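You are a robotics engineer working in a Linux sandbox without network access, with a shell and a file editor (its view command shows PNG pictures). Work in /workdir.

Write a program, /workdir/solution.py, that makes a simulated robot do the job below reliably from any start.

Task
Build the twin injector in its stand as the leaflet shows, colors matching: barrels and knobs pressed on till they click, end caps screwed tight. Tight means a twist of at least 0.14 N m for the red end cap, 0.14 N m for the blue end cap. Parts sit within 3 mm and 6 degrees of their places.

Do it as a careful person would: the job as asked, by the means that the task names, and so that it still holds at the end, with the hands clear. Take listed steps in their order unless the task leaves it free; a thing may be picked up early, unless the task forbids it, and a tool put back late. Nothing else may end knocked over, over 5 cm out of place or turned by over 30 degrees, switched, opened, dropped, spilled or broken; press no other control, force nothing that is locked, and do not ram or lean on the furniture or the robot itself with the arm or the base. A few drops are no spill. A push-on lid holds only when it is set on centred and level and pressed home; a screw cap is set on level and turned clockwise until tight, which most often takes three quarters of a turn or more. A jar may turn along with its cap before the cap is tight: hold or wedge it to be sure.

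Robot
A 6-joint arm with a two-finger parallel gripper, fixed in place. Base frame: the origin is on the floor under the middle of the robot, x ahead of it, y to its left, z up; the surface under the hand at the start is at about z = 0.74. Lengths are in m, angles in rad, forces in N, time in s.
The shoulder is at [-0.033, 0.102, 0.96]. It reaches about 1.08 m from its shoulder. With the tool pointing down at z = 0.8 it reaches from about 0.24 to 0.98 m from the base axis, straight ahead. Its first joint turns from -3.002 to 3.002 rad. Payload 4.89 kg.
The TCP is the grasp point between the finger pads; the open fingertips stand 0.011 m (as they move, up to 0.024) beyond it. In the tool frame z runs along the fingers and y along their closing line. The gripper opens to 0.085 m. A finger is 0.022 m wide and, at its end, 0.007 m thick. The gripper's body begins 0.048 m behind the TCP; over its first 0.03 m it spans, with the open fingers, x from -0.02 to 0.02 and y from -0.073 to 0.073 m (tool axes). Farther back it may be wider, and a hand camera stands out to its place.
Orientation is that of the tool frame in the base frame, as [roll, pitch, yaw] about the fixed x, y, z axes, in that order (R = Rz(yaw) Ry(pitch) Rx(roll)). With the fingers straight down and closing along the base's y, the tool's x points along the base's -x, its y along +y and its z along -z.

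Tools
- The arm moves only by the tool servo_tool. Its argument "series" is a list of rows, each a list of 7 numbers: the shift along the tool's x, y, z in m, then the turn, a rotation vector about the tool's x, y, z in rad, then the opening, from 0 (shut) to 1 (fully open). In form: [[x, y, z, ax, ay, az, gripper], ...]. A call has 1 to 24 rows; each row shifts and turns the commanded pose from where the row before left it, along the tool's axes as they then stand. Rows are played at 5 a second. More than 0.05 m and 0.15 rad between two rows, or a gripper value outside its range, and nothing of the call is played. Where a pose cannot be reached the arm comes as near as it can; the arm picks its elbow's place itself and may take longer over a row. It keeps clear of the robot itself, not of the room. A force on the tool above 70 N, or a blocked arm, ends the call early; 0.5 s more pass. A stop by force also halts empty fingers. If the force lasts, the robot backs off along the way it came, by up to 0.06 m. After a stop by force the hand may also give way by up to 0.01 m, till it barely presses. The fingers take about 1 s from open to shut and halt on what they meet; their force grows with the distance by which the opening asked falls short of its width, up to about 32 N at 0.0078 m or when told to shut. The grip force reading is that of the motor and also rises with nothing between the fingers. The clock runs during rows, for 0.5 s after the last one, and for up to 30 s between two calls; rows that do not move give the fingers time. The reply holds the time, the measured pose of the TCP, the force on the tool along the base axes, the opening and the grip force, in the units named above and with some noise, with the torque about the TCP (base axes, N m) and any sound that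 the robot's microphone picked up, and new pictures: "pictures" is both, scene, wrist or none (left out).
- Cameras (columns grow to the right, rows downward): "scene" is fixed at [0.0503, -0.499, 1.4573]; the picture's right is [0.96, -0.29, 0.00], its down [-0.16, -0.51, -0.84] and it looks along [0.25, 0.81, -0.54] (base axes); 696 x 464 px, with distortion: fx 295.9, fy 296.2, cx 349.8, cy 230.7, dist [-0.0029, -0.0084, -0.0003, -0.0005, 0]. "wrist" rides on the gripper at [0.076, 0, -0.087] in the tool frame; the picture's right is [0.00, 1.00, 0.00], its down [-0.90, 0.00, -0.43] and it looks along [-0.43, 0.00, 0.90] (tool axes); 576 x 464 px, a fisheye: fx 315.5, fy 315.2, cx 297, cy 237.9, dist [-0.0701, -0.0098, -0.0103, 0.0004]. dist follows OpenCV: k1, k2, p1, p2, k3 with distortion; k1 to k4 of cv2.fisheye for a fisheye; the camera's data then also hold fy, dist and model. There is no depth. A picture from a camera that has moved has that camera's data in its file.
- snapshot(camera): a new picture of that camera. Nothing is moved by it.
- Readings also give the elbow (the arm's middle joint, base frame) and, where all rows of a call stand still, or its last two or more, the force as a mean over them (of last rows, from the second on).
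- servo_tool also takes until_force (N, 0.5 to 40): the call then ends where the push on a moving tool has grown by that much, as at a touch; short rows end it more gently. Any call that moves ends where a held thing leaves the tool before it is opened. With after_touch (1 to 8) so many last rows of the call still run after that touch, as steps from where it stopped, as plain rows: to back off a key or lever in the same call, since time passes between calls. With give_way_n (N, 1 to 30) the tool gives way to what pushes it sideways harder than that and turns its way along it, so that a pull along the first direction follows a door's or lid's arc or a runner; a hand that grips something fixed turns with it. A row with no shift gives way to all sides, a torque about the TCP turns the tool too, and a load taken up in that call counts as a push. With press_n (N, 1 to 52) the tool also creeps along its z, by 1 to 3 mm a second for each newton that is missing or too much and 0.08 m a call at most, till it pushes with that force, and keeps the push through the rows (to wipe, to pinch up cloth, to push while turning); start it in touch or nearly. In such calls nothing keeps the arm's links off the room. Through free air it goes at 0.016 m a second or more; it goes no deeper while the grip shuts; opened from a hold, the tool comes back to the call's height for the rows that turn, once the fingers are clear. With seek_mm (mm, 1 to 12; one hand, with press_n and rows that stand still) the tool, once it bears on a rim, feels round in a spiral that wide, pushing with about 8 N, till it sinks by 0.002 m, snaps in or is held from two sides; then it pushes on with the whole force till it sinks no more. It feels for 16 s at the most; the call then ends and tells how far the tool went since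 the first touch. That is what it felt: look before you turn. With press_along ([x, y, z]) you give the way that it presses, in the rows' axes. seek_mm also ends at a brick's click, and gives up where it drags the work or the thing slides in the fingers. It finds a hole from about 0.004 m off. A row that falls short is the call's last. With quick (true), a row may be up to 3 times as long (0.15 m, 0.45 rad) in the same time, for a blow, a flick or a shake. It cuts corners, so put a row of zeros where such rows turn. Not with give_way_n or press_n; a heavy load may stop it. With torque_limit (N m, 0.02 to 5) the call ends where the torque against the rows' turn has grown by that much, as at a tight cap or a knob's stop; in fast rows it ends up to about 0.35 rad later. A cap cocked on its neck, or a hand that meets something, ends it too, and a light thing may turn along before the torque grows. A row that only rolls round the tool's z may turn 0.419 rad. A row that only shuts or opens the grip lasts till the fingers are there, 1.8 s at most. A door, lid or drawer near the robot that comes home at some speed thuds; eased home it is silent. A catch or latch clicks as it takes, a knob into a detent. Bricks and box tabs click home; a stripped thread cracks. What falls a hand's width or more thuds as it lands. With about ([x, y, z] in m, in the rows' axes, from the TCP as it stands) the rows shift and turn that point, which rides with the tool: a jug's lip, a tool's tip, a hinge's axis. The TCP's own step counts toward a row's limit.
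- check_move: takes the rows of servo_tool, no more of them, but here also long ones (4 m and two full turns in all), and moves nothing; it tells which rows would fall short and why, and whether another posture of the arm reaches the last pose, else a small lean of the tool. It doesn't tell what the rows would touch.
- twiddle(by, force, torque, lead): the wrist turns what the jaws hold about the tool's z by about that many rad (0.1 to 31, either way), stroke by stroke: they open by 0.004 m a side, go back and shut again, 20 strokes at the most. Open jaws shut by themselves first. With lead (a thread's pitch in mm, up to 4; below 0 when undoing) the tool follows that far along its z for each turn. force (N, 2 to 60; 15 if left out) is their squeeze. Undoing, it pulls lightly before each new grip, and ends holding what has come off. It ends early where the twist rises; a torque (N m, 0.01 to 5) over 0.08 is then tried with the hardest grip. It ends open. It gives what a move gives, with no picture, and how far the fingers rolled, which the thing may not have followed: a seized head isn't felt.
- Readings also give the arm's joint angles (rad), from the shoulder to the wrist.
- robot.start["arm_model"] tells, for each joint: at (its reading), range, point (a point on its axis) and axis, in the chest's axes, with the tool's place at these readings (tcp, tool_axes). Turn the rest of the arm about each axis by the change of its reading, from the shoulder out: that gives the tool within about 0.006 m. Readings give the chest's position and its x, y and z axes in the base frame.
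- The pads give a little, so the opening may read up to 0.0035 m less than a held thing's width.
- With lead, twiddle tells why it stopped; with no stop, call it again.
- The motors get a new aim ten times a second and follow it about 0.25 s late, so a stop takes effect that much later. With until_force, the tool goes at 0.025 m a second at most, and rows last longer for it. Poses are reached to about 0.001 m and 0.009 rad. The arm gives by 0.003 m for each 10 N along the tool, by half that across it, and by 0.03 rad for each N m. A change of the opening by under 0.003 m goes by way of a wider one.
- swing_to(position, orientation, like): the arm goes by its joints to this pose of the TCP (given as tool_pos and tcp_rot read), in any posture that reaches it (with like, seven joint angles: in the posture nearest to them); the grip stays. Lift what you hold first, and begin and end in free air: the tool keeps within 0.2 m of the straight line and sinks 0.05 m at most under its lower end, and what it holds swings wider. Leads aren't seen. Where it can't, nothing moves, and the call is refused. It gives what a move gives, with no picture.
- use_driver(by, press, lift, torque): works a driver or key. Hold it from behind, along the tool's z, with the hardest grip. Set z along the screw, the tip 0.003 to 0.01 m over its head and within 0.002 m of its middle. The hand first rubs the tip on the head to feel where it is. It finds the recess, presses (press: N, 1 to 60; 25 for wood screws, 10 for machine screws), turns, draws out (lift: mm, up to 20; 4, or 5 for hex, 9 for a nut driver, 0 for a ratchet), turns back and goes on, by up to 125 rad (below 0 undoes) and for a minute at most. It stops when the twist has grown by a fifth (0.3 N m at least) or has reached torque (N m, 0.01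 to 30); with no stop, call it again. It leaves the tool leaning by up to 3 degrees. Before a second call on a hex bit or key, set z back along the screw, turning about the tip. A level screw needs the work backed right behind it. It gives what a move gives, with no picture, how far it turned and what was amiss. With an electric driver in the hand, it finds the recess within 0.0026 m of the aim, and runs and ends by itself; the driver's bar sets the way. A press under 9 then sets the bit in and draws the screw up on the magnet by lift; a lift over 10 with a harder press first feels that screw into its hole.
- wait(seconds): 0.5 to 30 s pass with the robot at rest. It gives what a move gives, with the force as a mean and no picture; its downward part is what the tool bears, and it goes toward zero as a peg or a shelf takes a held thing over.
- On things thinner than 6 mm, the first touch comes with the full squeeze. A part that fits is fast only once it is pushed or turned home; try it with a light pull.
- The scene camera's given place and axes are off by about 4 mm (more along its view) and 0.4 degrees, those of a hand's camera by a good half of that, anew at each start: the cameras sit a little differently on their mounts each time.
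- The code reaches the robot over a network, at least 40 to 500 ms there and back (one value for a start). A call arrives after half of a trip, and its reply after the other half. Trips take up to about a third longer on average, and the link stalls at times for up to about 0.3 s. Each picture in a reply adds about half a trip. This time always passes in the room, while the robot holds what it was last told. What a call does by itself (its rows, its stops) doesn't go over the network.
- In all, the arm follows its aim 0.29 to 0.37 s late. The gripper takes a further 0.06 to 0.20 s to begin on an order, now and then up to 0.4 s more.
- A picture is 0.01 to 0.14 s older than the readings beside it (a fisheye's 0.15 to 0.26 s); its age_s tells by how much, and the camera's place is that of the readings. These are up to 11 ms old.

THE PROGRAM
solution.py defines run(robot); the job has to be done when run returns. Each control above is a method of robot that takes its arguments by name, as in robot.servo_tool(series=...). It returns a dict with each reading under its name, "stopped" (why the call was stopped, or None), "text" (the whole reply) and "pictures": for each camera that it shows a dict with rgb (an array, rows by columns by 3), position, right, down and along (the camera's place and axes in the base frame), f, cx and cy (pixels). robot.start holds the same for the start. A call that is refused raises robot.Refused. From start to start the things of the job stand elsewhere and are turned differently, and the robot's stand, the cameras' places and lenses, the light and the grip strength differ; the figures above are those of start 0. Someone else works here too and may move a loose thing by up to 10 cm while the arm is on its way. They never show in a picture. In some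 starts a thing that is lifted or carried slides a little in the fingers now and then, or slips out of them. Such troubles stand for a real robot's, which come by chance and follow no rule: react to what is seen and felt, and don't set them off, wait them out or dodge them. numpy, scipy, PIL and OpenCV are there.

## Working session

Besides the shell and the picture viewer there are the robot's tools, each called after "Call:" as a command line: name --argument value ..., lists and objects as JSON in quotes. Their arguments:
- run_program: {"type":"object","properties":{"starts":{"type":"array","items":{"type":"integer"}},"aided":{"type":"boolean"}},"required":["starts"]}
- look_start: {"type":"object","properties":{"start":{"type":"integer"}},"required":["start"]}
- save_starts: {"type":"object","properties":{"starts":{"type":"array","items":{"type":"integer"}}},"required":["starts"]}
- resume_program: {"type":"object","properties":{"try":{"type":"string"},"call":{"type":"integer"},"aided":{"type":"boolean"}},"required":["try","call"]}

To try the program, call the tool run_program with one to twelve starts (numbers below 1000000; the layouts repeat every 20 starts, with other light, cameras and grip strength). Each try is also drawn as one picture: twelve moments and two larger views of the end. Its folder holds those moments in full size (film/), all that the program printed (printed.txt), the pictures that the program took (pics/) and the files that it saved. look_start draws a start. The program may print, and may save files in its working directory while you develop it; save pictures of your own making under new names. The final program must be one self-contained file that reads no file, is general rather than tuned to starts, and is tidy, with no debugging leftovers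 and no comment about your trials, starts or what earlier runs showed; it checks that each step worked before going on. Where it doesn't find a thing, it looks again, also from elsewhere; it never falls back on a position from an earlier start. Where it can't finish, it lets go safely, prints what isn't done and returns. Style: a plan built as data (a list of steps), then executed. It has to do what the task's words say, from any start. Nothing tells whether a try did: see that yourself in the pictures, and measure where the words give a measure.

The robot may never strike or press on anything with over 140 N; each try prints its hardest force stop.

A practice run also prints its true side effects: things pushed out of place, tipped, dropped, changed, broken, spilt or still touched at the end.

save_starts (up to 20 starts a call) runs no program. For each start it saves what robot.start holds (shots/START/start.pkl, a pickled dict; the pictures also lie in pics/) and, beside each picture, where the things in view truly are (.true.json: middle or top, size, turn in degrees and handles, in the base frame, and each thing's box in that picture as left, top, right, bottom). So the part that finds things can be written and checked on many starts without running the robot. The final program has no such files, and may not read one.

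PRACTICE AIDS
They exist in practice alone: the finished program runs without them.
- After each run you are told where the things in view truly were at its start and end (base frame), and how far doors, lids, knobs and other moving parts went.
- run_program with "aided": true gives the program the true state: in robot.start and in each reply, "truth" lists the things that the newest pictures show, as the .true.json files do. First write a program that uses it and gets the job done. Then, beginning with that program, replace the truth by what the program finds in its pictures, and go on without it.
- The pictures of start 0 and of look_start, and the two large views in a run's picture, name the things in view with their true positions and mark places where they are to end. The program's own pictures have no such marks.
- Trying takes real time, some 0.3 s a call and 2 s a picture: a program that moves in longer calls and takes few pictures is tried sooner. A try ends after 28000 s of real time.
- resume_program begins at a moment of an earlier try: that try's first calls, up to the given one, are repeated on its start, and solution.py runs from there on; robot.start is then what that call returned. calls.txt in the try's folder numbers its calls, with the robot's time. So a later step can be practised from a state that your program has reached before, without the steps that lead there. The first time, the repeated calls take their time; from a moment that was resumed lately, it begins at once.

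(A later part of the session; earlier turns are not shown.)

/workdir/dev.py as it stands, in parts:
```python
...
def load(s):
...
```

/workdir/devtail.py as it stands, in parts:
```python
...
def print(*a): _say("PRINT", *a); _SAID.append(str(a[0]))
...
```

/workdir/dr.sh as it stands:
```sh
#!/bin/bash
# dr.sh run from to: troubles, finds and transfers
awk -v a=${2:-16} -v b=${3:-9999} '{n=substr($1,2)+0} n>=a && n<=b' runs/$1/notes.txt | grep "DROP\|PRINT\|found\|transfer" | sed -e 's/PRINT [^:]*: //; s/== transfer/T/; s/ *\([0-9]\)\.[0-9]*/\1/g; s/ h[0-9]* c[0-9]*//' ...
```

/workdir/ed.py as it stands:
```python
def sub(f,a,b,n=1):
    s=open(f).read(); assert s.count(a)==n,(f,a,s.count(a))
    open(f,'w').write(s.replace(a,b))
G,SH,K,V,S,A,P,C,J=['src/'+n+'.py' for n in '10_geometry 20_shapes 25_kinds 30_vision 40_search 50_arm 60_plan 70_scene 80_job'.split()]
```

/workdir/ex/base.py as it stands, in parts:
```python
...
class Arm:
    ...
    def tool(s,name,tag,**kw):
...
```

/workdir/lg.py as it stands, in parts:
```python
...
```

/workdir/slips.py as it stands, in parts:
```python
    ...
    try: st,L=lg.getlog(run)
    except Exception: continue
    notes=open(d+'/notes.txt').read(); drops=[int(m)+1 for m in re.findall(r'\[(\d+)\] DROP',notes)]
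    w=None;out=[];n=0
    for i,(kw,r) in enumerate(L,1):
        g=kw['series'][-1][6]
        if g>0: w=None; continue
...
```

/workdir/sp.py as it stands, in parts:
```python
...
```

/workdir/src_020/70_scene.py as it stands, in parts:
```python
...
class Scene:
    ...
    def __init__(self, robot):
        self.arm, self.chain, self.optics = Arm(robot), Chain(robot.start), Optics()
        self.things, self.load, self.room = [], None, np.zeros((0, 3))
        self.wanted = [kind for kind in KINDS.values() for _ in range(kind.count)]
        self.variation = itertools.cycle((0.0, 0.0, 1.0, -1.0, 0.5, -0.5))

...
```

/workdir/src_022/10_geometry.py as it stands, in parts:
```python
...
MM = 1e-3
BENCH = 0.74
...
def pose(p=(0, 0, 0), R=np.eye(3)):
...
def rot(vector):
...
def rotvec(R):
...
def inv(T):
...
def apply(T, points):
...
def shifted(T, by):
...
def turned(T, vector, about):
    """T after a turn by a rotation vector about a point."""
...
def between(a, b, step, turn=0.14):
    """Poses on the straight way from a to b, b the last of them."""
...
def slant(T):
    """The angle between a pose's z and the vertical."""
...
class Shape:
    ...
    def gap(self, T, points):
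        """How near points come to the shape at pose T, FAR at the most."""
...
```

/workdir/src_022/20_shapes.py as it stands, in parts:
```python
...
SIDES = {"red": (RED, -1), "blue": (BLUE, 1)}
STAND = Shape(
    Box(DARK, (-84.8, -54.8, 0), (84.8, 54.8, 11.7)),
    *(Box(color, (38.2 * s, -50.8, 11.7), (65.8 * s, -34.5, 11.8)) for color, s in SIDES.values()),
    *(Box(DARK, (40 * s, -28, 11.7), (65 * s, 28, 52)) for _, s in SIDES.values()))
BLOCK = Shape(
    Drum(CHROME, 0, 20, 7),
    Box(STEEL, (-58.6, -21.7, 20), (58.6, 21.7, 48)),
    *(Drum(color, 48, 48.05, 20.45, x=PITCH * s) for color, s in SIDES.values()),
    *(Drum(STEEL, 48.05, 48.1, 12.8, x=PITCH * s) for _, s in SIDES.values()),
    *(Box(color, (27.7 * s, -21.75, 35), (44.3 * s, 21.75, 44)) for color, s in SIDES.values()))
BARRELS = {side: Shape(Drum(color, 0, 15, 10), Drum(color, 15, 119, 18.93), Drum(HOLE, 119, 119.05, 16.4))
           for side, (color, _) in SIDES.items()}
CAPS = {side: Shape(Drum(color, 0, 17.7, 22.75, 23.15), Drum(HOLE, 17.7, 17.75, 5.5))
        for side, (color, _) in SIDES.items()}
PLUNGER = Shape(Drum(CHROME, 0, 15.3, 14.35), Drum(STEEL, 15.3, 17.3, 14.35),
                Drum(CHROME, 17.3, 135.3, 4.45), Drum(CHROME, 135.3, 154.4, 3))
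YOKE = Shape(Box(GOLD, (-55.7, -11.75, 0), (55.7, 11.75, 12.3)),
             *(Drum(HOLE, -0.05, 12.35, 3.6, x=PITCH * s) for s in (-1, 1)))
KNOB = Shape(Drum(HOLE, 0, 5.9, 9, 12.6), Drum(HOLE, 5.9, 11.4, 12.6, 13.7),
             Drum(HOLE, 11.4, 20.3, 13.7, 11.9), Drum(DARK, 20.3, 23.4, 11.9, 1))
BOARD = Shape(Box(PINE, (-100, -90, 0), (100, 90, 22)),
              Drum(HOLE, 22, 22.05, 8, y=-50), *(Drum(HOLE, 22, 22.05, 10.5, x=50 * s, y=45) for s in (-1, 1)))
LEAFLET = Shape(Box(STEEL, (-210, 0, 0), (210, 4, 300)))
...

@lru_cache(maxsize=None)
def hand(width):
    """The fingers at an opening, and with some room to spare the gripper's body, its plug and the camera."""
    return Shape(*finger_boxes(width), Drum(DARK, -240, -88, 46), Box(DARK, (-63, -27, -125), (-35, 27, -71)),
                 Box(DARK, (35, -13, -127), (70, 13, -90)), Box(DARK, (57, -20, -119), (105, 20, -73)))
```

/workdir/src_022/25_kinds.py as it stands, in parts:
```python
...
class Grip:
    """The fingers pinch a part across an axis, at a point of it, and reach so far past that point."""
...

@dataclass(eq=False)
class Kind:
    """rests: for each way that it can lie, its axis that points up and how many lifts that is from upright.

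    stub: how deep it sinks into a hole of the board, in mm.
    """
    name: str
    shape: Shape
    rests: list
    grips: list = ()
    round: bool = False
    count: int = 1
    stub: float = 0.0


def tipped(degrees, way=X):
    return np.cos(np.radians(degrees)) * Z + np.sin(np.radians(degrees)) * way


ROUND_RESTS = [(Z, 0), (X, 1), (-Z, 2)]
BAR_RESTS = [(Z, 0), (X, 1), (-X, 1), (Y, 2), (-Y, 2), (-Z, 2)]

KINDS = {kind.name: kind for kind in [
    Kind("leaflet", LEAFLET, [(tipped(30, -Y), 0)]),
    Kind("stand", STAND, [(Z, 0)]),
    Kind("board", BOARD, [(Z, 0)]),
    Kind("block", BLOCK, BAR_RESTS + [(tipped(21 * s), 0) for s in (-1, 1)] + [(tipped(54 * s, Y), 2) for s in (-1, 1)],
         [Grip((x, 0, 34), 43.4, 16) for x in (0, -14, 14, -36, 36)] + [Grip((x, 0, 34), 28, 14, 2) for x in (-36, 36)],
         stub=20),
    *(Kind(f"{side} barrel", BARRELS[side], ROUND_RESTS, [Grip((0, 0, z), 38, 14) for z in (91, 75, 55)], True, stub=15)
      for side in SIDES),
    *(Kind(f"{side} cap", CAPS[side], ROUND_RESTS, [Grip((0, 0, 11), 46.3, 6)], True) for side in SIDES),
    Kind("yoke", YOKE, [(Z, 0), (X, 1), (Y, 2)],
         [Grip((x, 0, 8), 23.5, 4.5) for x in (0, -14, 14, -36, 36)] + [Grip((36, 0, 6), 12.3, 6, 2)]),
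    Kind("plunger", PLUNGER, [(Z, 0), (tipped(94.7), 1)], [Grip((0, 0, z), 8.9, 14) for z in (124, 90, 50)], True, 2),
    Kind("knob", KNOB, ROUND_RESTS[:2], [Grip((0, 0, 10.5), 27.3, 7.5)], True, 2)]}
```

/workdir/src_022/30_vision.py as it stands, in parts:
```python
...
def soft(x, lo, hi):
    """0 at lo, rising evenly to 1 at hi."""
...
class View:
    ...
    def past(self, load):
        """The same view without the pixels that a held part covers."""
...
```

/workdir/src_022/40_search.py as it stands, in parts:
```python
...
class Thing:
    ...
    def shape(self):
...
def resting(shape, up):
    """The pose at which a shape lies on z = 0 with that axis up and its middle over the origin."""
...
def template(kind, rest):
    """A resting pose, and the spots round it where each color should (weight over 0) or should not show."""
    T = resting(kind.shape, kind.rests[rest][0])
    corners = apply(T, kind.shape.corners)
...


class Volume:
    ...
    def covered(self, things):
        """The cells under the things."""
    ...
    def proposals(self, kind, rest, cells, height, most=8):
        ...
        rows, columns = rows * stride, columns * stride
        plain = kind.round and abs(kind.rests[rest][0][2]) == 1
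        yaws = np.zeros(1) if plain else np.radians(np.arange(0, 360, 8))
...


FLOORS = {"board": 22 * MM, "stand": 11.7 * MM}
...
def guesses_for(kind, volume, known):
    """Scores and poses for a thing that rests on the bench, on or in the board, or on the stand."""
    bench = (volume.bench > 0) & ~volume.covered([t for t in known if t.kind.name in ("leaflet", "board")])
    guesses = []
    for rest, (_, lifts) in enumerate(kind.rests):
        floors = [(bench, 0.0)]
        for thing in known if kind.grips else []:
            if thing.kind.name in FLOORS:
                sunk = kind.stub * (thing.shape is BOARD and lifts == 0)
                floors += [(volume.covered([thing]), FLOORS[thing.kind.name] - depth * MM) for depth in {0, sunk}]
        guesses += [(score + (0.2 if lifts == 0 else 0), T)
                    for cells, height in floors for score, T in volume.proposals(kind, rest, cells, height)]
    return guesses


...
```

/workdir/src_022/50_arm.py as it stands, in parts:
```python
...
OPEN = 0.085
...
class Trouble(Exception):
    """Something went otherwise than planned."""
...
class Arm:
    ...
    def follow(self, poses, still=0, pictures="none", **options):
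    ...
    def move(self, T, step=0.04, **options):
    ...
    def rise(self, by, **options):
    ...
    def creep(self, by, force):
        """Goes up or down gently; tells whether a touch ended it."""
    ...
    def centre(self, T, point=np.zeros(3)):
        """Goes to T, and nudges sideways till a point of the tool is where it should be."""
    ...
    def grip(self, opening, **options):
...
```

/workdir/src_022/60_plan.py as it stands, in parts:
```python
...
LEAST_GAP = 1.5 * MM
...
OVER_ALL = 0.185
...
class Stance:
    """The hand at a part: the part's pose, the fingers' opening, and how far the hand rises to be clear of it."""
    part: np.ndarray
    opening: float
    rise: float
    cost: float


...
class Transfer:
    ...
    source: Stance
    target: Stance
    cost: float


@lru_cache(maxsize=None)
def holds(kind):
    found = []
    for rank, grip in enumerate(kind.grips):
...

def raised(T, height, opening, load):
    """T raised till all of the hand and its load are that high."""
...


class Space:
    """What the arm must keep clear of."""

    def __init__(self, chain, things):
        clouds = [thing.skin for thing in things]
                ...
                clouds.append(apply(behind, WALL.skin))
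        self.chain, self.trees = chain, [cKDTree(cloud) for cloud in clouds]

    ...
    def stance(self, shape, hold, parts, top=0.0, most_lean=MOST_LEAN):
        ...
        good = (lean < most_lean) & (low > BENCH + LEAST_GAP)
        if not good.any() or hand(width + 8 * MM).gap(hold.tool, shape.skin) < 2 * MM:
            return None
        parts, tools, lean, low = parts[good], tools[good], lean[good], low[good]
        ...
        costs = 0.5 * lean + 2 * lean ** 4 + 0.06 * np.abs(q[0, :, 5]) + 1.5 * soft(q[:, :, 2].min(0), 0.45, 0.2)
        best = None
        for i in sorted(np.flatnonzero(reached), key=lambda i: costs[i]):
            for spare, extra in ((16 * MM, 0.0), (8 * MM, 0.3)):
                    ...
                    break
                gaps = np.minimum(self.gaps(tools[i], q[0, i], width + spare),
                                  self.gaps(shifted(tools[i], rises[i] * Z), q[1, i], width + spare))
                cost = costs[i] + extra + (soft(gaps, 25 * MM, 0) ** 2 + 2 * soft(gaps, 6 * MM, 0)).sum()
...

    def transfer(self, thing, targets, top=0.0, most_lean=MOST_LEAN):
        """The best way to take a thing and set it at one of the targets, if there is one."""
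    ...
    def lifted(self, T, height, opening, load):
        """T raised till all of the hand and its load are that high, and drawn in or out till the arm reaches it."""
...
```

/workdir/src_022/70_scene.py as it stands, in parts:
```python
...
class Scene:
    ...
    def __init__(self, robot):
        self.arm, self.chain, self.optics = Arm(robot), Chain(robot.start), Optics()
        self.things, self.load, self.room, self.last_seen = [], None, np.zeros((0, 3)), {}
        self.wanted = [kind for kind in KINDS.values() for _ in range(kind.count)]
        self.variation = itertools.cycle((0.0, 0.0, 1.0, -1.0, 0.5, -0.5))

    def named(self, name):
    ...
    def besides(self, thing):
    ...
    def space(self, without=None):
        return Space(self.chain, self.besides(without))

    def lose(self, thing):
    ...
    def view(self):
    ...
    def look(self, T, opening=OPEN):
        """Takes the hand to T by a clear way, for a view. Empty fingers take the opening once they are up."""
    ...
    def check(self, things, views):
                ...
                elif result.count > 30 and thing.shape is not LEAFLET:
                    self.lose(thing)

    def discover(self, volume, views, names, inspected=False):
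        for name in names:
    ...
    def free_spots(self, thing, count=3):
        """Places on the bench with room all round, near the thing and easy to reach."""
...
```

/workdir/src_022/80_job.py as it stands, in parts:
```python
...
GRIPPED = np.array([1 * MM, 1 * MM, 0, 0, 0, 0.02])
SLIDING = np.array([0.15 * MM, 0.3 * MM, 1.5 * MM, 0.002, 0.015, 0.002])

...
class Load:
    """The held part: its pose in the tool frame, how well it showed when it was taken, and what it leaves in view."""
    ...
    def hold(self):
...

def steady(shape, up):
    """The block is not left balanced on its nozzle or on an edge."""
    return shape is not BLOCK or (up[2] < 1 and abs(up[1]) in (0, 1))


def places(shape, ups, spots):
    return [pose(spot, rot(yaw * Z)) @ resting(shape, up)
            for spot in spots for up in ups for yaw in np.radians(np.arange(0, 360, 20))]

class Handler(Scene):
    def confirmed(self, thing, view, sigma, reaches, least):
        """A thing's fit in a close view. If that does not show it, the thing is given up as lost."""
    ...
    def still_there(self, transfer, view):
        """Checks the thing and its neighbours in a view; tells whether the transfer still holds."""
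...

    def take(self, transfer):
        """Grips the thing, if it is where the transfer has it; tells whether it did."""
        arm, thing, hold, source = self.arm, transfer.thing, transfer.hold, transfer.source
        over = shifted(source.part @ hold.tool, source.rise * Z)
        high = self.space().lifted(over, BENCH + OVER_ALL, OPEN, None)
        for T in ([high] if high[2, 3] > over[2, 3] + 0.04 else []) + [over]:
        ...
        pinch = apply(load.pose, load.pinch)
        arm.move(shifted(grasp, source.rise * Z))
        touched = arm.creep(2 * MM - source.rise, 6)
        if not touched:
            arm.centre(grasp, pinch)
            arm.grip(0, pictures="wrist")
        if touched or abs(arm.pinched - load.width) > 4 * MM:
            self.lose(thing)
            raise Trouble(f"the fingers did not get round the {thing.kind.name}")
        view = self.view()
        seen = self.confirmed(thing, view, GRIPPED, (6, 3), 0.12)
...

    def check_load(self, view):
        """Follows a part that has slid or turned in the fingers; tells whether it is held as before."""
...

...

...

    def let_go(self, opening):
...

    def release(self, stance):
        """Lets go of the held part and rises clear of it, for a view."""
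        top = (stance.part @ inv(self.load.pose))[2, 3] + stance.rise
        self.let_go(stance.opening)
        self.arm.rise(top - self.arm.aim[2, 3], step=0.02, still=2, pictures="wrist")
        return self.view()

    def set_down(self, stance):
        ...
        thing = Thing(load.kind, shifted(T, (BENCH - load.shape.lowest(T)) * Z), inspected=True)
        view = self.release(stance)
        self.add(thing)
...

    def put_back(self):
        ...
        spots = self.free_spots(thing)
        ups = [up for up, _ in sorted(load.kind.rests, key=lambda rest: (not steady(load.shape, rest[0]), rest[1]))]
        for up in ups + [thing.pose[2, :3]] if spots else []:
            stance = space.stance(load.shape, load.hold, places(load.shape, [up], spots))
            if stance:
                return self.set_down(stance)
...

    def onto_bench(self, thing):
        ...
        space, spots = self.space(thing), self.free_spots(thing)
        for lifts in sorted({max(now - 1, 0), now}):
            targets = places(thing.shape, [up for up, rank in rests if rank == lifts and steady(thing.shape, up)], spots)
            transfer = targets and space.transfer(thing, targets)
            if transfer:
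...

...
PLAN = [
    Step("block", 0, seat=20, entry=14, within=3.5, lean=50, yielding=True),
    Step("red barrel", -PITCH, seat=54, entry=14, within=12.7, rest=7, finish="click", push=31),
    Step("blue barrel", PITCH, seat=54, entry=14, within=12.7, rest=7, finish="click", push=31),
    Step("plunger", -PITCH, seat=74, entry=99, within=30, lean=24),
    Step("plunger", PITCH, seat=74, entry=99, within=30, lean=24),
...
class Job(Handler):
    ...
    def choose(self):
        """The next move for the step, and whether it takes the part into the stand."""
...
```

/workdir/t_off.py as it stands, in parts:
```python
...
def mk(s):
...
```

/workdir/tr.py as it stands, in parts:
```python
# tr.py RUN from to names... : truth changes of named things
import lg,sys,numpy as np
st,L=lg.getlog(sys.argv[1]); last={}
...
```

```bash
cd /workdir && export OMP_NUM_THREADS=1 OPENBLAS_NUM_THREADS=1 && python3 - <<'E'
from ed import *
sub(P,'''def raised(T, height, opening, load):''','''@lru_cache(maxsize=None)
def comes_free(shape, hold, opening, up):
    """Whether the open hand can rise off a part without touching it. up: the vertical in the part's frame."""
    passing = shape.skin - np.arange(0, 0.07, 6 * MM)[:, None, None] * up
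    gaps = [hand(opening).gap(hold.tool, points) for points in (shape.skin, passing.reshape(-1, 3))]
    return gaps[1] > min(gaps[0], 3 * MM) - 0.5 * MM


def raised(T, height, opening, load):''')
sub(P,'''    """What the arm must keep clear of."""

    def __init__(self, chain, things):''','''    """What the arm must keep clear of. missed: poses of the tool at which a grip has failed."""

    def __init__(self, chain, things, missed):''')
sub(P,'''        self.chain, self.trees = chain, [cKDTree(cloud) for cloud in clouds]''','''        self.chain, self.trees, self.missed = chain, [cKDTree(cloud) for cloud in clouds], missed''')
sub(P,'''        if not good.any() or hand(width + 8 * MM).gap(hold.tool, shape.skin) < 2 * MM:
''','''        if not good.any():
''')
sub(P,'''        best = None
        for i in sorted(np.flatnonzero(reached), key=lambda i: costs[i]):''','''        for T in self.missed:
            alike = np.abs((tools[:, :3, 1:3] * T[:3, 1:3]).sum(1)).min(1) > 0.9
            costs += 2 * alike * (np.linalg.norm(tools[:, :3, 3] - T[:3, 3], axis=1) < 12 * MM)
        best = None
        for i in sorted(np.flatnonzero(reached), key=lambda i: costs[i]):''')
sub(P,'''                    break
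                gaps = np.minimum(''','''                    break
                if not comes_free(shape, hold, width + spare, tuple(parts[i, 2, :3].round(2))):
                    continue
                gaps = np.minimum(''')
sub(P,'''                continue
            source = self.stance(thing.shape, hold, sources)
''','''                continue
            if hand((hold.grip.width + 8) * MM).gap(hold.tool, thing.shape.skin) < 2 * MM:
                continue
            source = self.stance(thing.shape, hold, sources)
''')
sub(C,'''        return Space(self.chain, self.besides(without))''','''        return Space(self.chain, self.besides(without), self.missed)''')
sub(C,'''        self.things, self.load, self.room, self.last_seen = [], None, np.zeros((0, 3)), {}
''','''        self.things, self.load, self.room = [], None, np.zeros((0, 3))
        self.last_seen, self.missed = {}, []
''')
sub(J,'''            self.lose(thing)
            raise Trouble(f"the fingers did not get round the {thing.kind.name}")''','''            self.lose(thing)
            self.missed.append(grasp)
            raise Trouble(f"the fingers did not get round the {thing.kind.name}")''')
sub(J,'''        for up in ups + [thing.pose[2, :3]] if spots else []:
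            stance = space.stance(load.shape, load.hold, places(load.shape, [up], spots))
''','''        for height, up in itertools.product((0, 5 * MM, 10 * MM), ups + [thing.pose[2, :3]] if spots else []):
            stance = space.stance(load.shape, load.hold, places(load.shape, [up], spots + height * Z))
''')
E
cat > t_rest.py <<'E'
# every rest of every kind at a free spot: how the planner gets it in
from t_off import *
s=int(sys.argv[1]); names=sys.argv[2:]
for step in PLAN:
    if step.part not in names or (step.x>0 and KINDS[step.part].count>1): 
        continue
    kind=KINDS[step.part]
    for ri,(up,lifts) in enumerate(kind.rests):
      res=[]
      for yaw in (0.3,1.9,3.4):
        j,S=mk(s); j.step=step; th=j.named(step.part)[0]; j.things=[t for t in j.things if t is th or t.kind is not kind]
        th.pose=pose(j.free_spots(th)[0],rot(yaw*Z))@resting(kind.shape,up); out=[]; t0=time.time()
        for it in range(4):
            try: tr,final=j.choose()
            except Trouble as e: out.append('FAIL'); break
            src,dst=tr.source.part@tr.hold.tool,tr.target.part@tr.hold.tool
            out.append(f"{tr.hold.grip.point[0] or tr.hold.grip.point[2]}{'yz'[tr.hold.grip.across-1]} l{180-np.degrees(slant(src)):.0f}/{180-np.degrees(slant(dst)):.0f}"+('' if final else '>'))
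            if final: break
            th.pose=tr.target.part
        res.append(' '.join(out)+f' {time.time()-t0:.0f}s')
      print(step.part,np.round(up,2),' | '.join(res),flush=True)
E
python3 t_rest.py 0 block yoke > /tmp/r1.txt 2>&1 &
python3 t_rest.py 0 "red barrel" "red cap" plunger knob > /tmp/r2.txt 2>&1; wait; cat /tmp/r1.txt /tmp/r2.txt
```

```text
block [0. 0. 1.] 34y l0/0 1s | 34y l0/0 0s | 34y l0/0 0s
block [1. 0. 0.] -14y l52/37 5s | 34y l52/37 4s | -14y l52/37 3s
block [-1. -0. -0.] 34y l45/45 3s | 34y l45/45 2s | 34y l45/45 2s
block [0. 1. 0.] -36z l45/45> 34y l45/45 10s | 36z l45/45> -14y l52/37 11s | -36z l45/45> 34y l45/45 8s
block [-0. -1. -0.] -36z l45/45> 34y l45/45 9s | -36z l45/45> 34y l45/45 9s | -36z l45/45> 34y l45/45 5s
block [-0. -0. -1.] 34y l45/45> -14y l30/39> 34y l21/0 8s | 34y l45/45> -14y l30/39> 34y l21/0 9s | 34y l45/45> 14y l30/39> 34y l21/0 12s
block [-0.36  0.    0.93] 34y l21/0 0s | 34y l21/0 0s | 34y l21/0 0s
block [0.36 0.   0.93] 34y l21/0 0s | 34y l21/0 0s | 34y l21/0 0s
block [ 0.   -0.81  0.59] FAIL 8s | FAIL 6s | FAIL 5s
block [0.   0.81 0.59] FAIL 8s | FAIL 5s | FAIL 5s
yoke [0. 0. 1.] 8y l0/0 0s | 8y l0/0 0s | 8y l0/0 0s
yoke [1. 0. 0.] 8y l0/0> 8y l0/0> 8y l0/0> 8y l0/0> 7s | 8y l0/0> 8y l0/0> 8y l0/0> 8y l0/0> 8s | 8y l0/0> 8y l0/0> 8y l0/0> 8y l0/0> 7s
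yoke [0. 1. 0.] 36z l38/52> 8y l0/0> 8y l0/0> 8y l0/0> 6s | 36z l38/52> 8y l0/0> 8y l0/0> 8y l0/0> 7s | 36z l37/52> 8y l0/0> 8y l0/0> 8y l0/0> 7s
red barrel [0. 0. 1.] 91y l0/0 0s | 91y l0/0 0s | 91y l0/0 0s
red barrel [1. 0. 0.] 91y l52/37> 91y l0/0 4s | 91y l45/45> 91y l0/0 4s | 91y l52/37> 91y l0/0 3s
red barrel [-0. -0. -1.] 91y l45/45> 91y l37/53> 91y l0/0 5s | 91y l45/45> 91y l37/53> 91y l0/0 5s | 91y l45/45> 91y l37/53> 91y l0/0 5s
plunger [0. 0. 1.] 124y l0/0 0s | 124y l0/0 0s | 124y l0/0 0s
plunger [ 1.    0.   -0.08] 50y l50/45> 124y l0/0 1s | 50y l50/45> 124y l0/0 1s | 50y l50/45> 124y l0/0 1s
red cap [0. 0. 1.] 11y l0/0 0s | 11y l0/0 0s | 11y l0/0 0s
red cap [1. 0. 0.] 11y l45/45> 11y l0/0 1s | 11y l45/45> 11y l0/0 1s | 11y l45/45> 11y l0/0 1s
red cap [-0. -0. -1.] 11y l0/0> 11y l0/0> 11y l0/0> 11y l0/0> 1s | 11y l0/0> 11y l0/0> 11y l0/0> 11y l0/0> 1s | 11y l0/0> 11y l0/0> 11y l0/0> 11y l0/0> 1s
knob [0. 0. 1.] 10.5y l0/0 0s | 10.5y l0/0 0s | 10.5y l0/0 0s
knob [1. 0. 0.] 10.5y l45/45> 10.5y l0/0 0s | 10.5y l45/45> 10.5y l0/0 0s | 10.5y l45/45> 10.5y l0/0 0s
```

```bash
cd /workdir && rm -f v/*.png; python3 sp.py 023_start37:291,292,293 && ./dr.sh 023_start37 280 420 130 | head -40
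```

```text
[286] the part has left the fingers
[293] found plunger [456 423 740 ] t0 y0
[293] T plunger final (0, 0, 124) from [456 423 875] t180 y-150 to [597 -24 949] t180 y164 25 25
[301] the fingers did not get round the plunger
[308] found plunger [720 503 759] t97 y65
[308] T plunger BENCH (0, 0, 50) from [723 546 768] t127 y87 to [278 612 773] t154 y-120 25 25
[311] the plunger is not as it was seen
[318] found plunger [615 814 755] t94 y144
[318] the plunger is not in reach
[325] found plunger [433 823 755] t94 y-129
[325] T plunger BENCH (0, 0, 50) from [391 773 769] t137 y-129 to [ 23 578 804] t127 y-100 25 25
[327] T plunger BENCH (0, 0, 50) from [394 768 769] t137 y-129 to [ 23 578 804] t127 y-100 25 25
[329] the plunger is not as it was seen
[347] found red cap [820 -19 740 ] t0 y-0
[351] found plunger [822 218 754] t94 y105
[351] the plunger is not in reach
[362] found plunger [567  -3 767] t94 y148
[362] T plunger BENCH (0, 0, 50) from [518  26 770] t130 y-31 to [236 553 797] t135 y-120 25 25
[365] the plunger is not as it was seen
[373] found plunger [814 270 755] t94 y177
[373] T plunger BENCH (0, 0, 50) from [748 270 769] t136 y168 to [269 596 804] t127 y-120 17 25
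[375] T plunger BENCH (0, 0, 50) from [749 276  769] t136 y164 to [269 596 804] t127 y-120 17 25
[376] T plunger BENCH (0, 0, 124) from [696 294 769] t169 y167 to [237 540 769] t177 y-120 25 25
[378] the plunger is not as it was seen
[385] found plunger [955 151 740 ] t0 y-0
[385] T plunger final (0, 0, 124) from [953 151 875 ] t172 y180 to [595 -24 949 ] t172 y163 25 25
[393] the fingers did not get round the plunger
[393] the plunger on the blue side could not be built in
[396] plunger on the blue side, red cap, blue cap, yoke, knob on the red side, knob on the blue side
```

View /workdir/v/a.png

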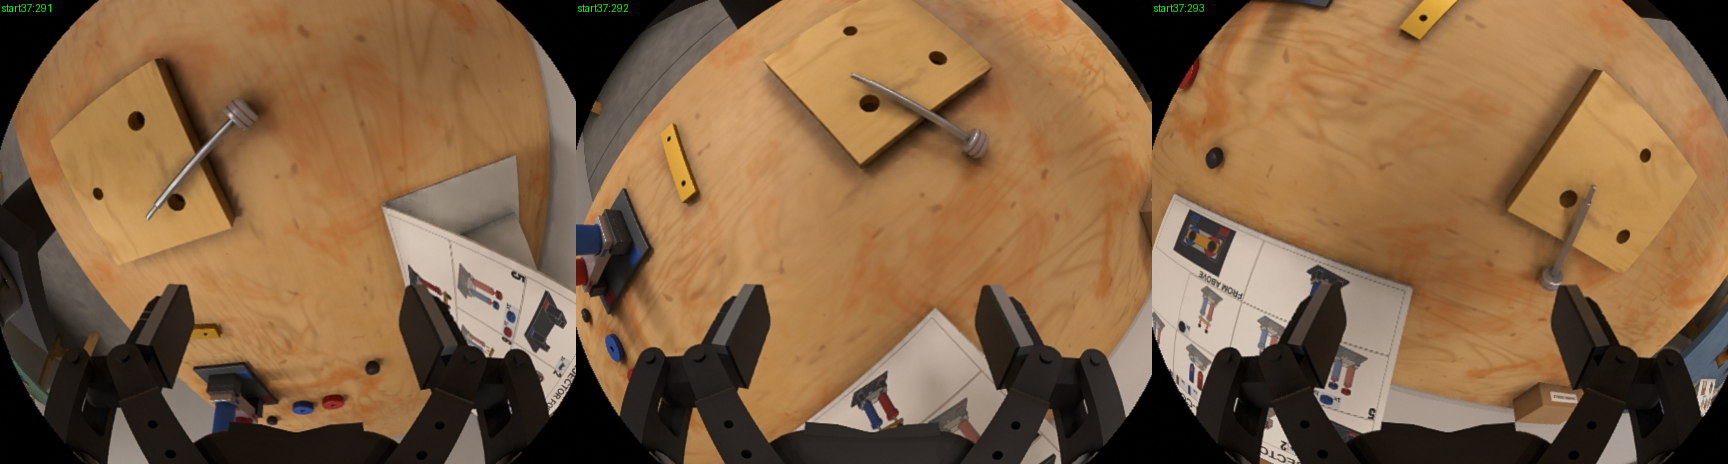

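```bash
cd /workdir && grep -n "comes_free\|missed" src/*.py | head; python3 tr.py 023_start37 280 400 plunger board
```

```text
src/60_plan.py:65:def comes_free(shape, hold, opening, up):
src/60_plan.py:79:    """What the arm must keep clear of. missed: poses of the tool at which a grip has failed."""
src/60_plan.py:81:    def __init__(self, chain, things, missed):
src/60_plan.py:87:        self.chain, self.trees, self.missed = chain, [cKDTree(cloud) for cloud in clouds], missed
src/60_plan.py:118:        for T in self.missed:
src/60_plan.py:126:                if not comes_free(shape, hold, width + spare, tuple(parts[i, 2, :3].round(2))):
src/70_scene.py:18:        self.last_seen, self.missed = {}, []
src/70_scene.py:29:        return Space(self.chain, self.besides(without), self.missed)
src/80_job.py:86:            self.missed.append(grasp)
284 plunger(647, -78, 892) y-27 t0 | plunger(240, 564, 818) y134 t0 | barrel b(361, 318, 751) y-45 t0
291 plunger(432, 365, 768) y146 t80
```

```bash
cd /workdir && export OMP_NUM_THREADS=1 OPENBLAS_NUM_THREADS=1 && python3 slips.py 01 02 2>/dev/null | cut -c1-200; python3 slips.py 01? 02? | cut -c1-220
```

```text
018_start8 lifts 12 grip 34.4 ['lift4 w9 t0-2 dz73', 'lift6 w9 t0-2 dz73', 'lift11 w28 t5-7 dz269'] slid 0
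019_start1 lifts 8 grip 29.6 ['lift8 w24 t9-10 dz234'] slid 0
019_start12 lifts 12 grip 34.7 ['lift3 w37 t2-4 dz186'] slid 0
020_start1 lifts 17 grip 29.8 ['lift5 w9 t2-5 dz198', 'lift8 w9 t2-8 dz170'] slid 1
020_start10 lifts 7 grip 27.7 ['lift7 w37 t2-8 dz93'] slid 9
020_start12 lifts 4 grip 33.7 ['lift4 w37 t52-56 dz239'] slid 4
022_start19 lifts 11 grip 37.4 ['lift2 w38 t0-3 dz69'] slid 0
023_start21 lifts 12 grip 44.5 ['lift1 w44 t0-3 dz86'] slid 0
023_start25 lifts 13 grip 32.6 ['lift5 w9 t0-2 dz74', 'lift10 w24 t2-5 dz206'] slid 1
023_start26 lifts 13 grip 30.6 ['lift8 w24 t2-6 dz224'] slid 4
023_start31 lifts 12 grip 33.3 ['lift1 w44 t2-5 dz133', 'lift9 w24 t2-4 dz141'] slid 0
023_start37 lifts 13 grip 21.5 ['lift3 w38 t33-35 dz94', 'lift6 w38 t2-6 dz83', 'lift11 w9 t2-6 dz141'] slid 2
```

```bash
cd /workdir && export OMP_NUM_THREADS=1 OPENBLAS_NUM_THREADS=1 && python3 - <<'E'
from ed import *
sub(P,'''    """The hand at a part: the part's pose, the fingers' opening, and how far the hand rises to be clear of it."""
    part: np.ndarray
    opening: float
    rise: float
    cost: float
''','''    """The hand at a part: the part's pose, the fingers' opening, and how far it goes back and up to be clear of it."""
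    part: np.ndarray
    opening: float
    back: float
    rise: float
    cost: float

    def way_off(self, tool):
        behind = tool @ pose(-self.back * Z)
        return behind, shifted(behind, self.rise * Z)
''')
sub(P,'''def comes_free(shape, hold, opening, up):
    """Whether the open hand can rise off a part without touching it. up: the vertical in the part's frame."""
    passing = shape.skin - np.arange(0, 0.07, 6 * MM)[:, None, None] * up
    gaps = [hand(opening).gap(hold.tool, points) for points in (shape.skin, passing.reshape(-1, 3))]
    return gaps[1] > min(gaps[0], 3 * MM) - 0.5 * MM
''','''def backing(shape, hold, opening, up):
    """How far the open hand must draw back before it can rise past a part. up: the vertical in the part's frame."""
    passing = (shape.skin - np.arange(0, 0.07, 6 * MM)[:, None, None] * up).reshape(-1, 3)
    least = min(hand(opening).gap(hold.tool, shape.skin), 3 * MM) - 0.5 * MM
    return next((back for back in (0, 0.02, 0.04) if hand(opening).gap(hold.tool @ pose(-back * Z), passing) > least), 0.06)
''')
sub(P,'''                if not comes_free(shape, hold, width + spare, tuple(parts[i, 2, :3].round(2))):
                    continue
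                gaps = np.minimum(self.gaps(tools[i], q[0, i], width + spare),
                                  self.gaps(shifted(tools[i], rises[i] * Z), q[1, i], width + spare))
                cost = costs[i] + extra + (soft(gaps, 25 * MM, 0) ** 2 + 2 * soft(gaps, 6 * MM, 0)).sum()
                if gaps.min() > LEAST_GAP and not (best and best.cost <= cost):
                    best = Stance(parts[i], width + spare, rises[i], cost)
''','''                back = backing(shape, hold, width + spare, tuple(parts[i, 2, :3].round(2)))
                stance = Stance(parts[i], width + spare, back, rises[i], costs[i] + extra + 20 * back)
                gaps = np.minimum(self.gaps(tools[i], q[0, i], stance.opening),
                                  self.gaps(stance.way_off(tools[i])[1], q[1, i], stance.opening))
                stance.cost += (soft(gaps, 25 * MM, 0) ** 2 + 2 * soft(gaps, 6 * MM, 0)).sum()
                if gaps.min() > LEAST_GAP and not (best and best.cost <= stance.cost):
                    best = stance
''')
sub(J,'''        over = shifted(source.part @ hold.tool, source.rise * Z)
''','''        over = source.way_off(source.part @ hold.tool)[1]
''')
sub(J,'''        arm.move(shifted(grasp, source.rise * Z))
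        touched = arm.creep(2 * MM - source.rise, 6)
        if not touched:
            arm.centre(grasp, pinch)
            arm.grip(0, pictures="wrist")
        if touched or abs(arm.pinched - load.width) > 4 * MM:
            self.lose(thing)
            self.missed.append(grasp)
''','''        near = shifted(grasp, 2 * MM * Z)
        behind, over = source.way_off(near)
        arm.move(over)
        touched = arm.follow(between(over, behind, 4 * MM) + between(behind, near, 4 * MM), until_force=6)
        if not touched:
            arm.centre(grasp, pinch)
            arm.grip(0, pictures="wrist")
        if touched or abs(arm.pinched - load.width) > 4 * MM:
            self.lose(thing)
            self.missed.append(grasp)
            arm.aim = arm.pose
            self.withdraw(source)
''')
sub(J,'''    def release(self, stance):
        """Lets go of the held part and rises clear of it, for a view."""
        top = (stance.part @ inv(self.load.pose))[2, 3] + stance.rise
        self.let_go(stance.opening)
        self.arm.rise(top - self.arm.aim[2, 3], step=0.02, still=2, pictures="wrist")
        return self.view()
''','''    def withdraw(self, stance):
        """Opens the fingers and takes them clear of the part, for a view."""
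        self.let_go(stance.opening)
        behind, over = stance.way_off(self.arm.aim)
        self.arm.follow(between(self.arm.aim, behind, 0.01) + between(behind, over, 0.02), still=2, pictures="wrist")
        return self.view()
''')
sub(J,'self.release(stance)','self.withdraw(stance)',2)
E
grep -n "Stance(" src/*.py; python3 - <<'E'
import re,glob
# how far above its planned place is the hand when it lets go in the stand
for f in sorted(glob.glob('/workdir/runs/022_start1[0-2]/notes.txt')):
    print([l.split('] ')[1] for l in open(f).read().split('\n') if '] sink' in l or '] feel' in l])
E
```

```text
src/60_plan.py:132:                stance = Stance(parts[i], width + spare, back, rises[i], costs[i] + extra + 20 * back)
['feel -0.3 [-2.2 -3.   1.5]', 'sink 9.2', 'sink 7.0', 'sink 0.1', 'sink -0.0', 'sink 4.4', 'sink 4.5', 'sink 1.68', 'sink 0.5', 'sink 0.5']
['feel -0.0 [-0.5 -1.1 -5.5]', 'sink 9.0', 'sink 9.1', 'sink 0.3', 'sink 0.1', 'sink 4.8', 'sink 4.4', 'sink 0.15', 'sink 0.2', 'sink 0.3']
['feel -0.24 [1.3 1.8 0.3]', 'sink 8.8', 'sink 9.0', 'sink 2.1', 'sink 0.1', 'sink 5.1', 'sink 4.3', 'sink -0.25', 'sink 0.4', 'sink 0.5']
```

```bash
cd /workdir && export OMP_NUM_THREADS=1 OPENBLAS_NUM_THREADS=1 && python3 - <<'E'
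from ed import *
s=open(J).read()
a=s.index('    def take(self, transfer):'); b=s.index('    def check_load(self, view):')
s=s[:a]+'''    def close_on(self, transfer, pinch):
        """Takes the fingers round the thing and shuts them; returns the thing's fit in the view from there."""
        arm, thing, source = self.arm, transfer.thing, transfer.source
        near = shifted(transfer.grasp, 2 * MM * Z)
        behind, over = source.way_off(near)
        arm.move(over)
        touched = arm.follow(between(over, behind, 4 * MM) + between(behind, near, 4 * MM), until_force=6)
        if not touched:
            arm.centre(transfer.grasp, pinch)
            arm.grip(0, pictures="wrist")
        if touched or abs(arm.pinched - transfer.hold.grip.width * MM) > 4 * MM:
            self.lose(thing)
            raise Trouble(f"the fingers did not get round the {thing.kind.name}")
        return self.confirmed(thing, self.view(), GRIPPED, (6, 3), 0.12)

    def take(self, transfer):
        """Grips the thing, if it is where the transfer has it; tells whether it did."""
        arm, thing, hold, source = self.arm, transfer.thing, transfer.hold, transfer.source
        over = source.way_off(transfer.grasp)[1]
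        high = self.space().lifted(over, BENCH + OVER_ALL, OPEN, None)
        for T in ([high] if high[2, 3] > over[2, 3] + 0.04 else []) + [over]:
            if not self.still_there(transfer, self.look(T, source.opening)):
                return False
        load = Load(thing.kind, hold.grip, inv(hold.tool))
        pinch = apply(load.pose, load.pinch)
        try:
            seen = self.close_on(transfer, pinch)
        except Trouble:
            self.missed.append(transfer.grasp)
            arm.aim = arm.pose
            self.withdraw(source)
            raise
        likely = shifted(seen.pose, (thing.middle - apply(seen.pose, thing.shape.middle)) / 2)
        actual = inv(arm.pose) @ likely @ inv(thing.pose) @ source.part
        load.pose = turned(load.pose, rotvec(actual[:3, :3] @ hold.tool[:3, :3]) * Y, pinch)
        load.pose = shifted(load.pose, (apply(actual, load.pinch) - pinch) * [1, 0, 1])
        load.support, load.view = seen.support, self.view().past(load)
        self.things, self.load = self.besides(thing), load
        return True

'''+s[b:]
open(J,'w').write(s)
sub(P,'''    target: Stance
    cost: float
''','''    target: Stance
    cost: float

    @property
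    def grasp(self):
        return self.source.part @ self.hold.tool
''')
sub(J,'''def steady(shape, up):
    """The block is not left balanced on its nozzle or on an edge."""
    return shape is not BLOCK or (up[2] < 1 and abs(up[1]) in (0, 1))


def places(shape, ups, spots):
    return [pose(spot, rot(yaw * Z)) @ resting(shape, up)
''','''def places(shape, ups, spots, height):
    return [pose(spot + height * Z, rot(yaw * Z)) @ resting(shape, up)
''')
sub(J,'''        ups = [up for up, _ in sorted(load.kind.rests, key=lambda rest: (not steady(load.shape, rest[0]), rest[1]))]
        for height, up in itertools.product((0, 5 * MM, 10 * MM), ups + [thing.pose[2, :3]] if spots else []):
            stance = space.stance(load.shape, load.hold, places(load.shape, [up], spots + height * Z))
''','''        for up, height in itertools.product(load.kind.ups + [thing.pose[2, :3]] if spots else [], SETTING_HEIGHTS):
            stance = space.stance(load.shape, load.hold, places(load.shape, [up], spots, height))
''')
sub(J,'''        for lifts in sorted({max(now - 1, 0), now}):
            targets = places(thing.shape, [up for up, rank in rests if rank == lifts and steady(thing.shape, up)], spots)
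''','''        for lifts, height in itertools.product(sorted({max(now - 1, 0), now}), SETTING_HEIGHTS):
            targets = places(thing.shape, [up for up, rank in rests if rank == lifts], spots, height)
''')
sub(J,'''SLIDING = np.array''','''SETTING_HEIGHTS = (0, 4 * MM, 8 * MM)
SLIDING = np.array''')
s=open(K).read()
a=s.index('@dataclass(eq=False)\nclass Kind')
s=s[:a]+'''@dataclass(eq=False)
class Kind:
    """rests: for each way to set it down, its axis that points up and how many lifts that is from upright.

    leans: the axes that point up in other ways that it may come to lie. stub: how deep it sinks into the board, in mm.
    """
    name: str
    shape: Shape
    rests: list
    leans: list = ()
    grips: list = ()
    round: bool = False
    count: int = 1
    stub: float = 0.0

    @property
    def ups(self):
        return [up for up, _ in self.rests] + list(self.leans)


def tipped(degrees, way=X):
    return np.cos(np.radians(degrees)) * Z + np.sin(np.radians(degrees)) * way


ROUND_RESTS = [(Z, 0), (X, 1), (-Z, 2)]

KINDS = {kind.name: kind for kind in [
    Kind("leaflet", LEAFLET, [(tipped(30, -Y), 0)]),
    Kind("stand", STAND, [(Z, 0)]),
    Kind("board", BOARD, [(Z, 0)]),
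    Kind("block", BLOCK, [(tipped(21), 0), (tipped(-21), 0), (X, 1), (-X, 1), (Y, 2), (-Y, 2), (-Z, 2)],
         [Z, tipped(54, Y), tipped(-54, Y)],
         [Grip((x, 0, 34), 43.4, 16) for x in (0, -14, 14, -36, 36)] + [Grip((x, 0, 34), 28, 14, 2) for x in (-36, 36)],
         stub=20),
    *(Kind(f"{side} barrel", BARRELS[side], ROUND_RESTS, [tipped(d) for d in (30, 55, 75, 105, 125, 150)],
           [Grip((0, 0, z), 38, 14) for z in (91, 75, 55)], round=True, stub=15) for side in SIDES),
    *(Kind(f"{side} cap", CAPS[side], ROUND_RESTS, [tipped(d) for d in (25, 55, 125, 155)],
           [Grip((0, 0, z), 46.3, 6) for z in (11, 6.5)], round=True) for side in SIDES),
    Kind("yoke", YOKE, [(Z, 0), (X, 1), (Y, 2)], [tipped(d) for d in (13, 28)],
         [Grip((x, 0, 8), 23.5, 4.5) for x in (0, -14, 14, -36, 36)] + [Grip((36, 0, 6), 12.3, 6, 2)]),
    Kind("plunger", PLUNGER, [(Z, 0), (tipped(94.7), 1)], [tipped(d) for d in (25, 50, 68, 82, 104, 116)],
         [Grip((0, 0, z), 8.9, 14) for z in (124, 90, 50)], round=True, count=2),
    Kind("knob", KNOB, ROUND_RESTS, [tipped(60)], [Grip((0, 0, 10.5), 27.3, 7.5)], round=True, count=2)]}
'''
open(K,'w').write(s)
sub(S,'T = resting(kind.shape, kind.rests[rest][0])','T = resting(kind.shape, kind.ups[rest])')
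sub(S,'abs(kind.rests[rest][0][2]) == 1','abs(kind.ups[rest][2]) == 1')
sub(S,'''    bench = (volume.bench > 0) & ~volume.covered([t for t in known if t.kind.name in ("leaflet", "board")])
    guesses = []
    for rest, (_, lifts) in enumerate(kind.rests):
        floors = [(bench, 0.0)]
        for thing in known if kind.grips else []:
            if thing.kind.name in FLOORS:
                sunk = kind.stub * (thing.shape is BOARD and lifts == 0)
                floors += [(volume.covered([thing]), FLOORS[thing.kind.name] - depth * MM) for depth in {0, sunk}]
        guesses += [(score + (0.2 if lifts == 0 else 0), T)
''','''    bench = (volume.bench > 0) & ~volume.covered([t for t in known if t.kind.name in ("leaflet", "board")])
    guesses = []
    for rest, up in enumerate(kind.ups):
        floors = [(bench, 0.0)]
        for thing in known if kind.grips else []:
            if thing.kind.name in FLOORS:
                sunk = kind.stub * (thing.shape is BOARD and up[2] == 1)
                floors += [(volume.covered([thing]), FLOORS[thing.kind.name] - depth * MM) for depth in {0, sunk}]
        guesses += [(score + (0.2 if up[2] == 1 else 0), T)
''')
E
sed -i 's/enumerate(kind.rests)/enumerate((u,0) for u in kind.ups)/' t_rest.py
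python3 t_rest.py 0 block yoke > /tmp/r1.txt 2>&1 &
python3 t_rest.py 0 "red barrel" "red cap" plunger knob > /tmp/r2.txt 2>&1; wait; cat /tmp/r1.txt /tmp/r2.txt
```

```text
block [0.36 0.   0.93] 34y l21/0 1s | 34y l21/0 0s | 34y l21/0 0s
block [-0.36  0.    0.93] 34y l21/0 0s | 34y l21/0 0s | 34y l21/0 0s
block [1. 0. 0.] -14y l52/37 5s | 34y l52/37 5s | -14y l52/37 4s
block [-1. -0. -0.] 34y l45/45 3s | 34y l45/45 2s | 34y l45/45 2s
block [0. 1. 0.] -36z l45/45> 34y l45/45 16s | 36z l45/45> -14y l52/37 23s | -36z l45/45> 34y l45/45 16s
block [-0. -1. -0.] -36z l45/45> 34y l45/45 12s | -36z l45/45> 34y l45/45 17s | -36z l45/45> 34y l45/45 13s
block [-0. -0. -1.] 34y l45/45> -14y l30/39> 34y l21/0 13s | 34y l45/45> -14y l30/39> 34y l21/0 10s | 34y l45/45> 14y l30/39> 34y l21/0 11s
block [0. 0. 1.] 34y l0/0 0s | 34y l0/0 0s | 34y l0/0 0s
block [0.   0.81 0.59] -36z l50/52> 34y l45/45 7s | -36z l50/52> 34y l45/45 6s | -36z l50/52> 34y l45/45 7s
block [ 0.   -0.81  0.59] -36z l50/52> 34y l45/45 7s | -36z l50/52> 34y l45/45 8s | -36z l50/52> 34y l45/45 8s
yoke [0. 0. 1.] 8y l0/0 0s | 8y l0/0 0s | 8y l0/0 0s
yoke [1. 0. 0.] 8y l52/38> 8y l0/0 3s | 8y l52/38> 8y l0/0 2s | 8y l52/38> 8y l0/0 3s
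yoke [0. 1. 0.] 36z l38/52> 8y l52/38> 8y l0/0 5s | 36z l38/52> 8y l52/38> 8y l0/0 5s | 36z l37/52> 8y l52/38> 8y l0/0 4s
yoke [0.22 0.   0.97] 8y l13/0 0s | 8y l13/0 0s | 8y l13/0 0s
yoke [0.47 0.   0.88] 8y l28/0 0s | 8y l28/0 0s | 8y l28/0 0s
red barrel [0. 0. 1.] 91y l0/0 0s | 91y l0/0 0s | 91y l0/0 0s
red barrel [1. 0. 0.] 91y l52/37> 91y l0/0 4s | 91y l45/45> 91y l0/0 4s | 91y l52/37> 91y l0/0 4s
red barrel [-0. -0. -1.] 91y l45/45> 91y l37/53> 91y l0/0 5s | 91y l45/45> 91y l37/53> 91y l0/0 4s | 91y l45/45> 91y l37/53> 91y l0/0 5s
red barrel [0.5  0.   0.87] 91y l30/0 0s | 91y l30/0 0s | 91y l30/0 0s
red barrel [0.82 0.   0.57] 91y l40/15 1s | 91y l40/15 1s | 91y l40/15 0s
red barrel [0.97 0.   0.26] 91y l37/37> 91y l0/0 3s | 91y l37/37> 91y l0/0 3s | 91y l37/37> 91y l0/0 2s
red barrel [ 0.97  0.   -0.26] 91y l52/52> 91y l0/0 2s | 91y l52/52> 91y l0/0 2s | 91y l52/52> 91y l0/0 2s
red barrel [ 0.82  0.   -0.57] 91y l20/15> 91y l37/53> 91y l0/0 4s | 91y l20/15> 91y l37/53> 91y l0/0 5s | 91y l20/15> 91y l37/53> 91y l0/0 4s
red barrel [ 0.5   0.   -0.87] 91y l37/23> 91y l37/53> 91y l0/0 3s | 91y l38/23> 91y l37/53> 91y l0/0 4s | 91y l37/23> 91y l37/53> 91y l0/0 3s
plunger [0. 0. 1.] 124y l0/0 0s | 124y l0/0 0s | 124y l0/0 0s
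plunger [ 1.    0.   -0.08] 50y l50/45> 124y l0/0 1s | 50y l50/45> 124y l0/0 1s | 50y l50/45> 124y l0/0 1s
plunger [0.42 0.   0.91] 124y l25/0 0s | 124y l25/0 0s | 124y l25/0 0s
plunger [0.77 0.   0.64] 124y l43/7 1s | 124y l43/7 1s | 124y l43/7 0s
plunger [0.93 0.   0.37] 124y l45/22 1s | 124y l45/22 2s | 124y l45/22 1s
plunger [0.99 0.   0.14] 124y l44/37> 124y l0/0 3s | 124y l44/37> 124y l0/0 5s | 124y l44/37> 124y l0/0 3s
plunger [ 0.97  0.   -0.24] 50y l51/52> 124y l0/0 2s | 50y l52/52> 124y l0/0 2s | 50y l51/52> 124y l0/0 1s
plunger [ 0.9   0.   -0.44] 50y l11/10> 50y l42/53> 124y l0/0 4s | 50y l11/10> 50y l42/53> 124y l0/0 4s | 50y l11/10> 50y l42/53> 124y l0/0 3s
red cap [0. 0. 1.] 11y l0/0 0s | 11y l0/0 0s | 11y l0/0 0s
red cap [1. 0. 0.] 11y l45/45> 11y l0/0 1s | 11y l45/45> 11y l0/0 1s | 11y l45/45> 11y l0/0 1s
red cap [-0. -0. -1.] 6.5y l45/45> 11y l45/45> 11y l0/0 1s | 6.5y l45/45> 11y l45/45> 11y l0/0 1s | 6.5y l45/45> 11y l45/45> 11y l0/0 1s
red cap [0.42 0.   0.91] 11y l25/0 0s | 11y l25/0 0s | 11y l25/0 0s
red cap [0.82 0.   0.57] 11y l40/15 1s | 11y l40/15 1s | 11y l40/15 0s
red cap [ 0.82  0.   -0.57] 11y l20/15> 11y l46/45> 11y l0/0 2s | 11y l20/15> 11y l46/45> 11y l0/0 2s | 11y l20/15> 11y l46/45> 11y l0/0 2s
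red cap [ 0.42  0.   -0.91] 11y l35/30> 11y l46/45> 11y l0/0 2s | 11y l36/30> 11y l46/45> 11y l0/0 2s | 11y l35/30> 11y l46/45> 11y l0/0 2s
knob [0. 0. 1.] 10.5y l0/0 0s | 10.5y l0/0 0s | 10.5y l0/0 0s
knob [1. 0. 0.] 10.5y l45/45> 10.5y l0/0 0s | 10.5y l45/45> 10.5y l0/0 0s | 10.5y l45/45> 10.5y l0/0 0s
knob [-0. -0. -1.] 10.5y l45/45> 10.5y l45/45> 10.5y l0/0 1s | 10.5y l45/45> 10.5y l45/45> 10.5y l0/0 1s | 10.5y l45/45> 10.5y l45/45> 10.5y l0/0 1s
knob [0.87 0.   0.5 ] 10.5y l30/30 1s | 10.5y l30/30 0s | 10.5y l30/30 0s
```

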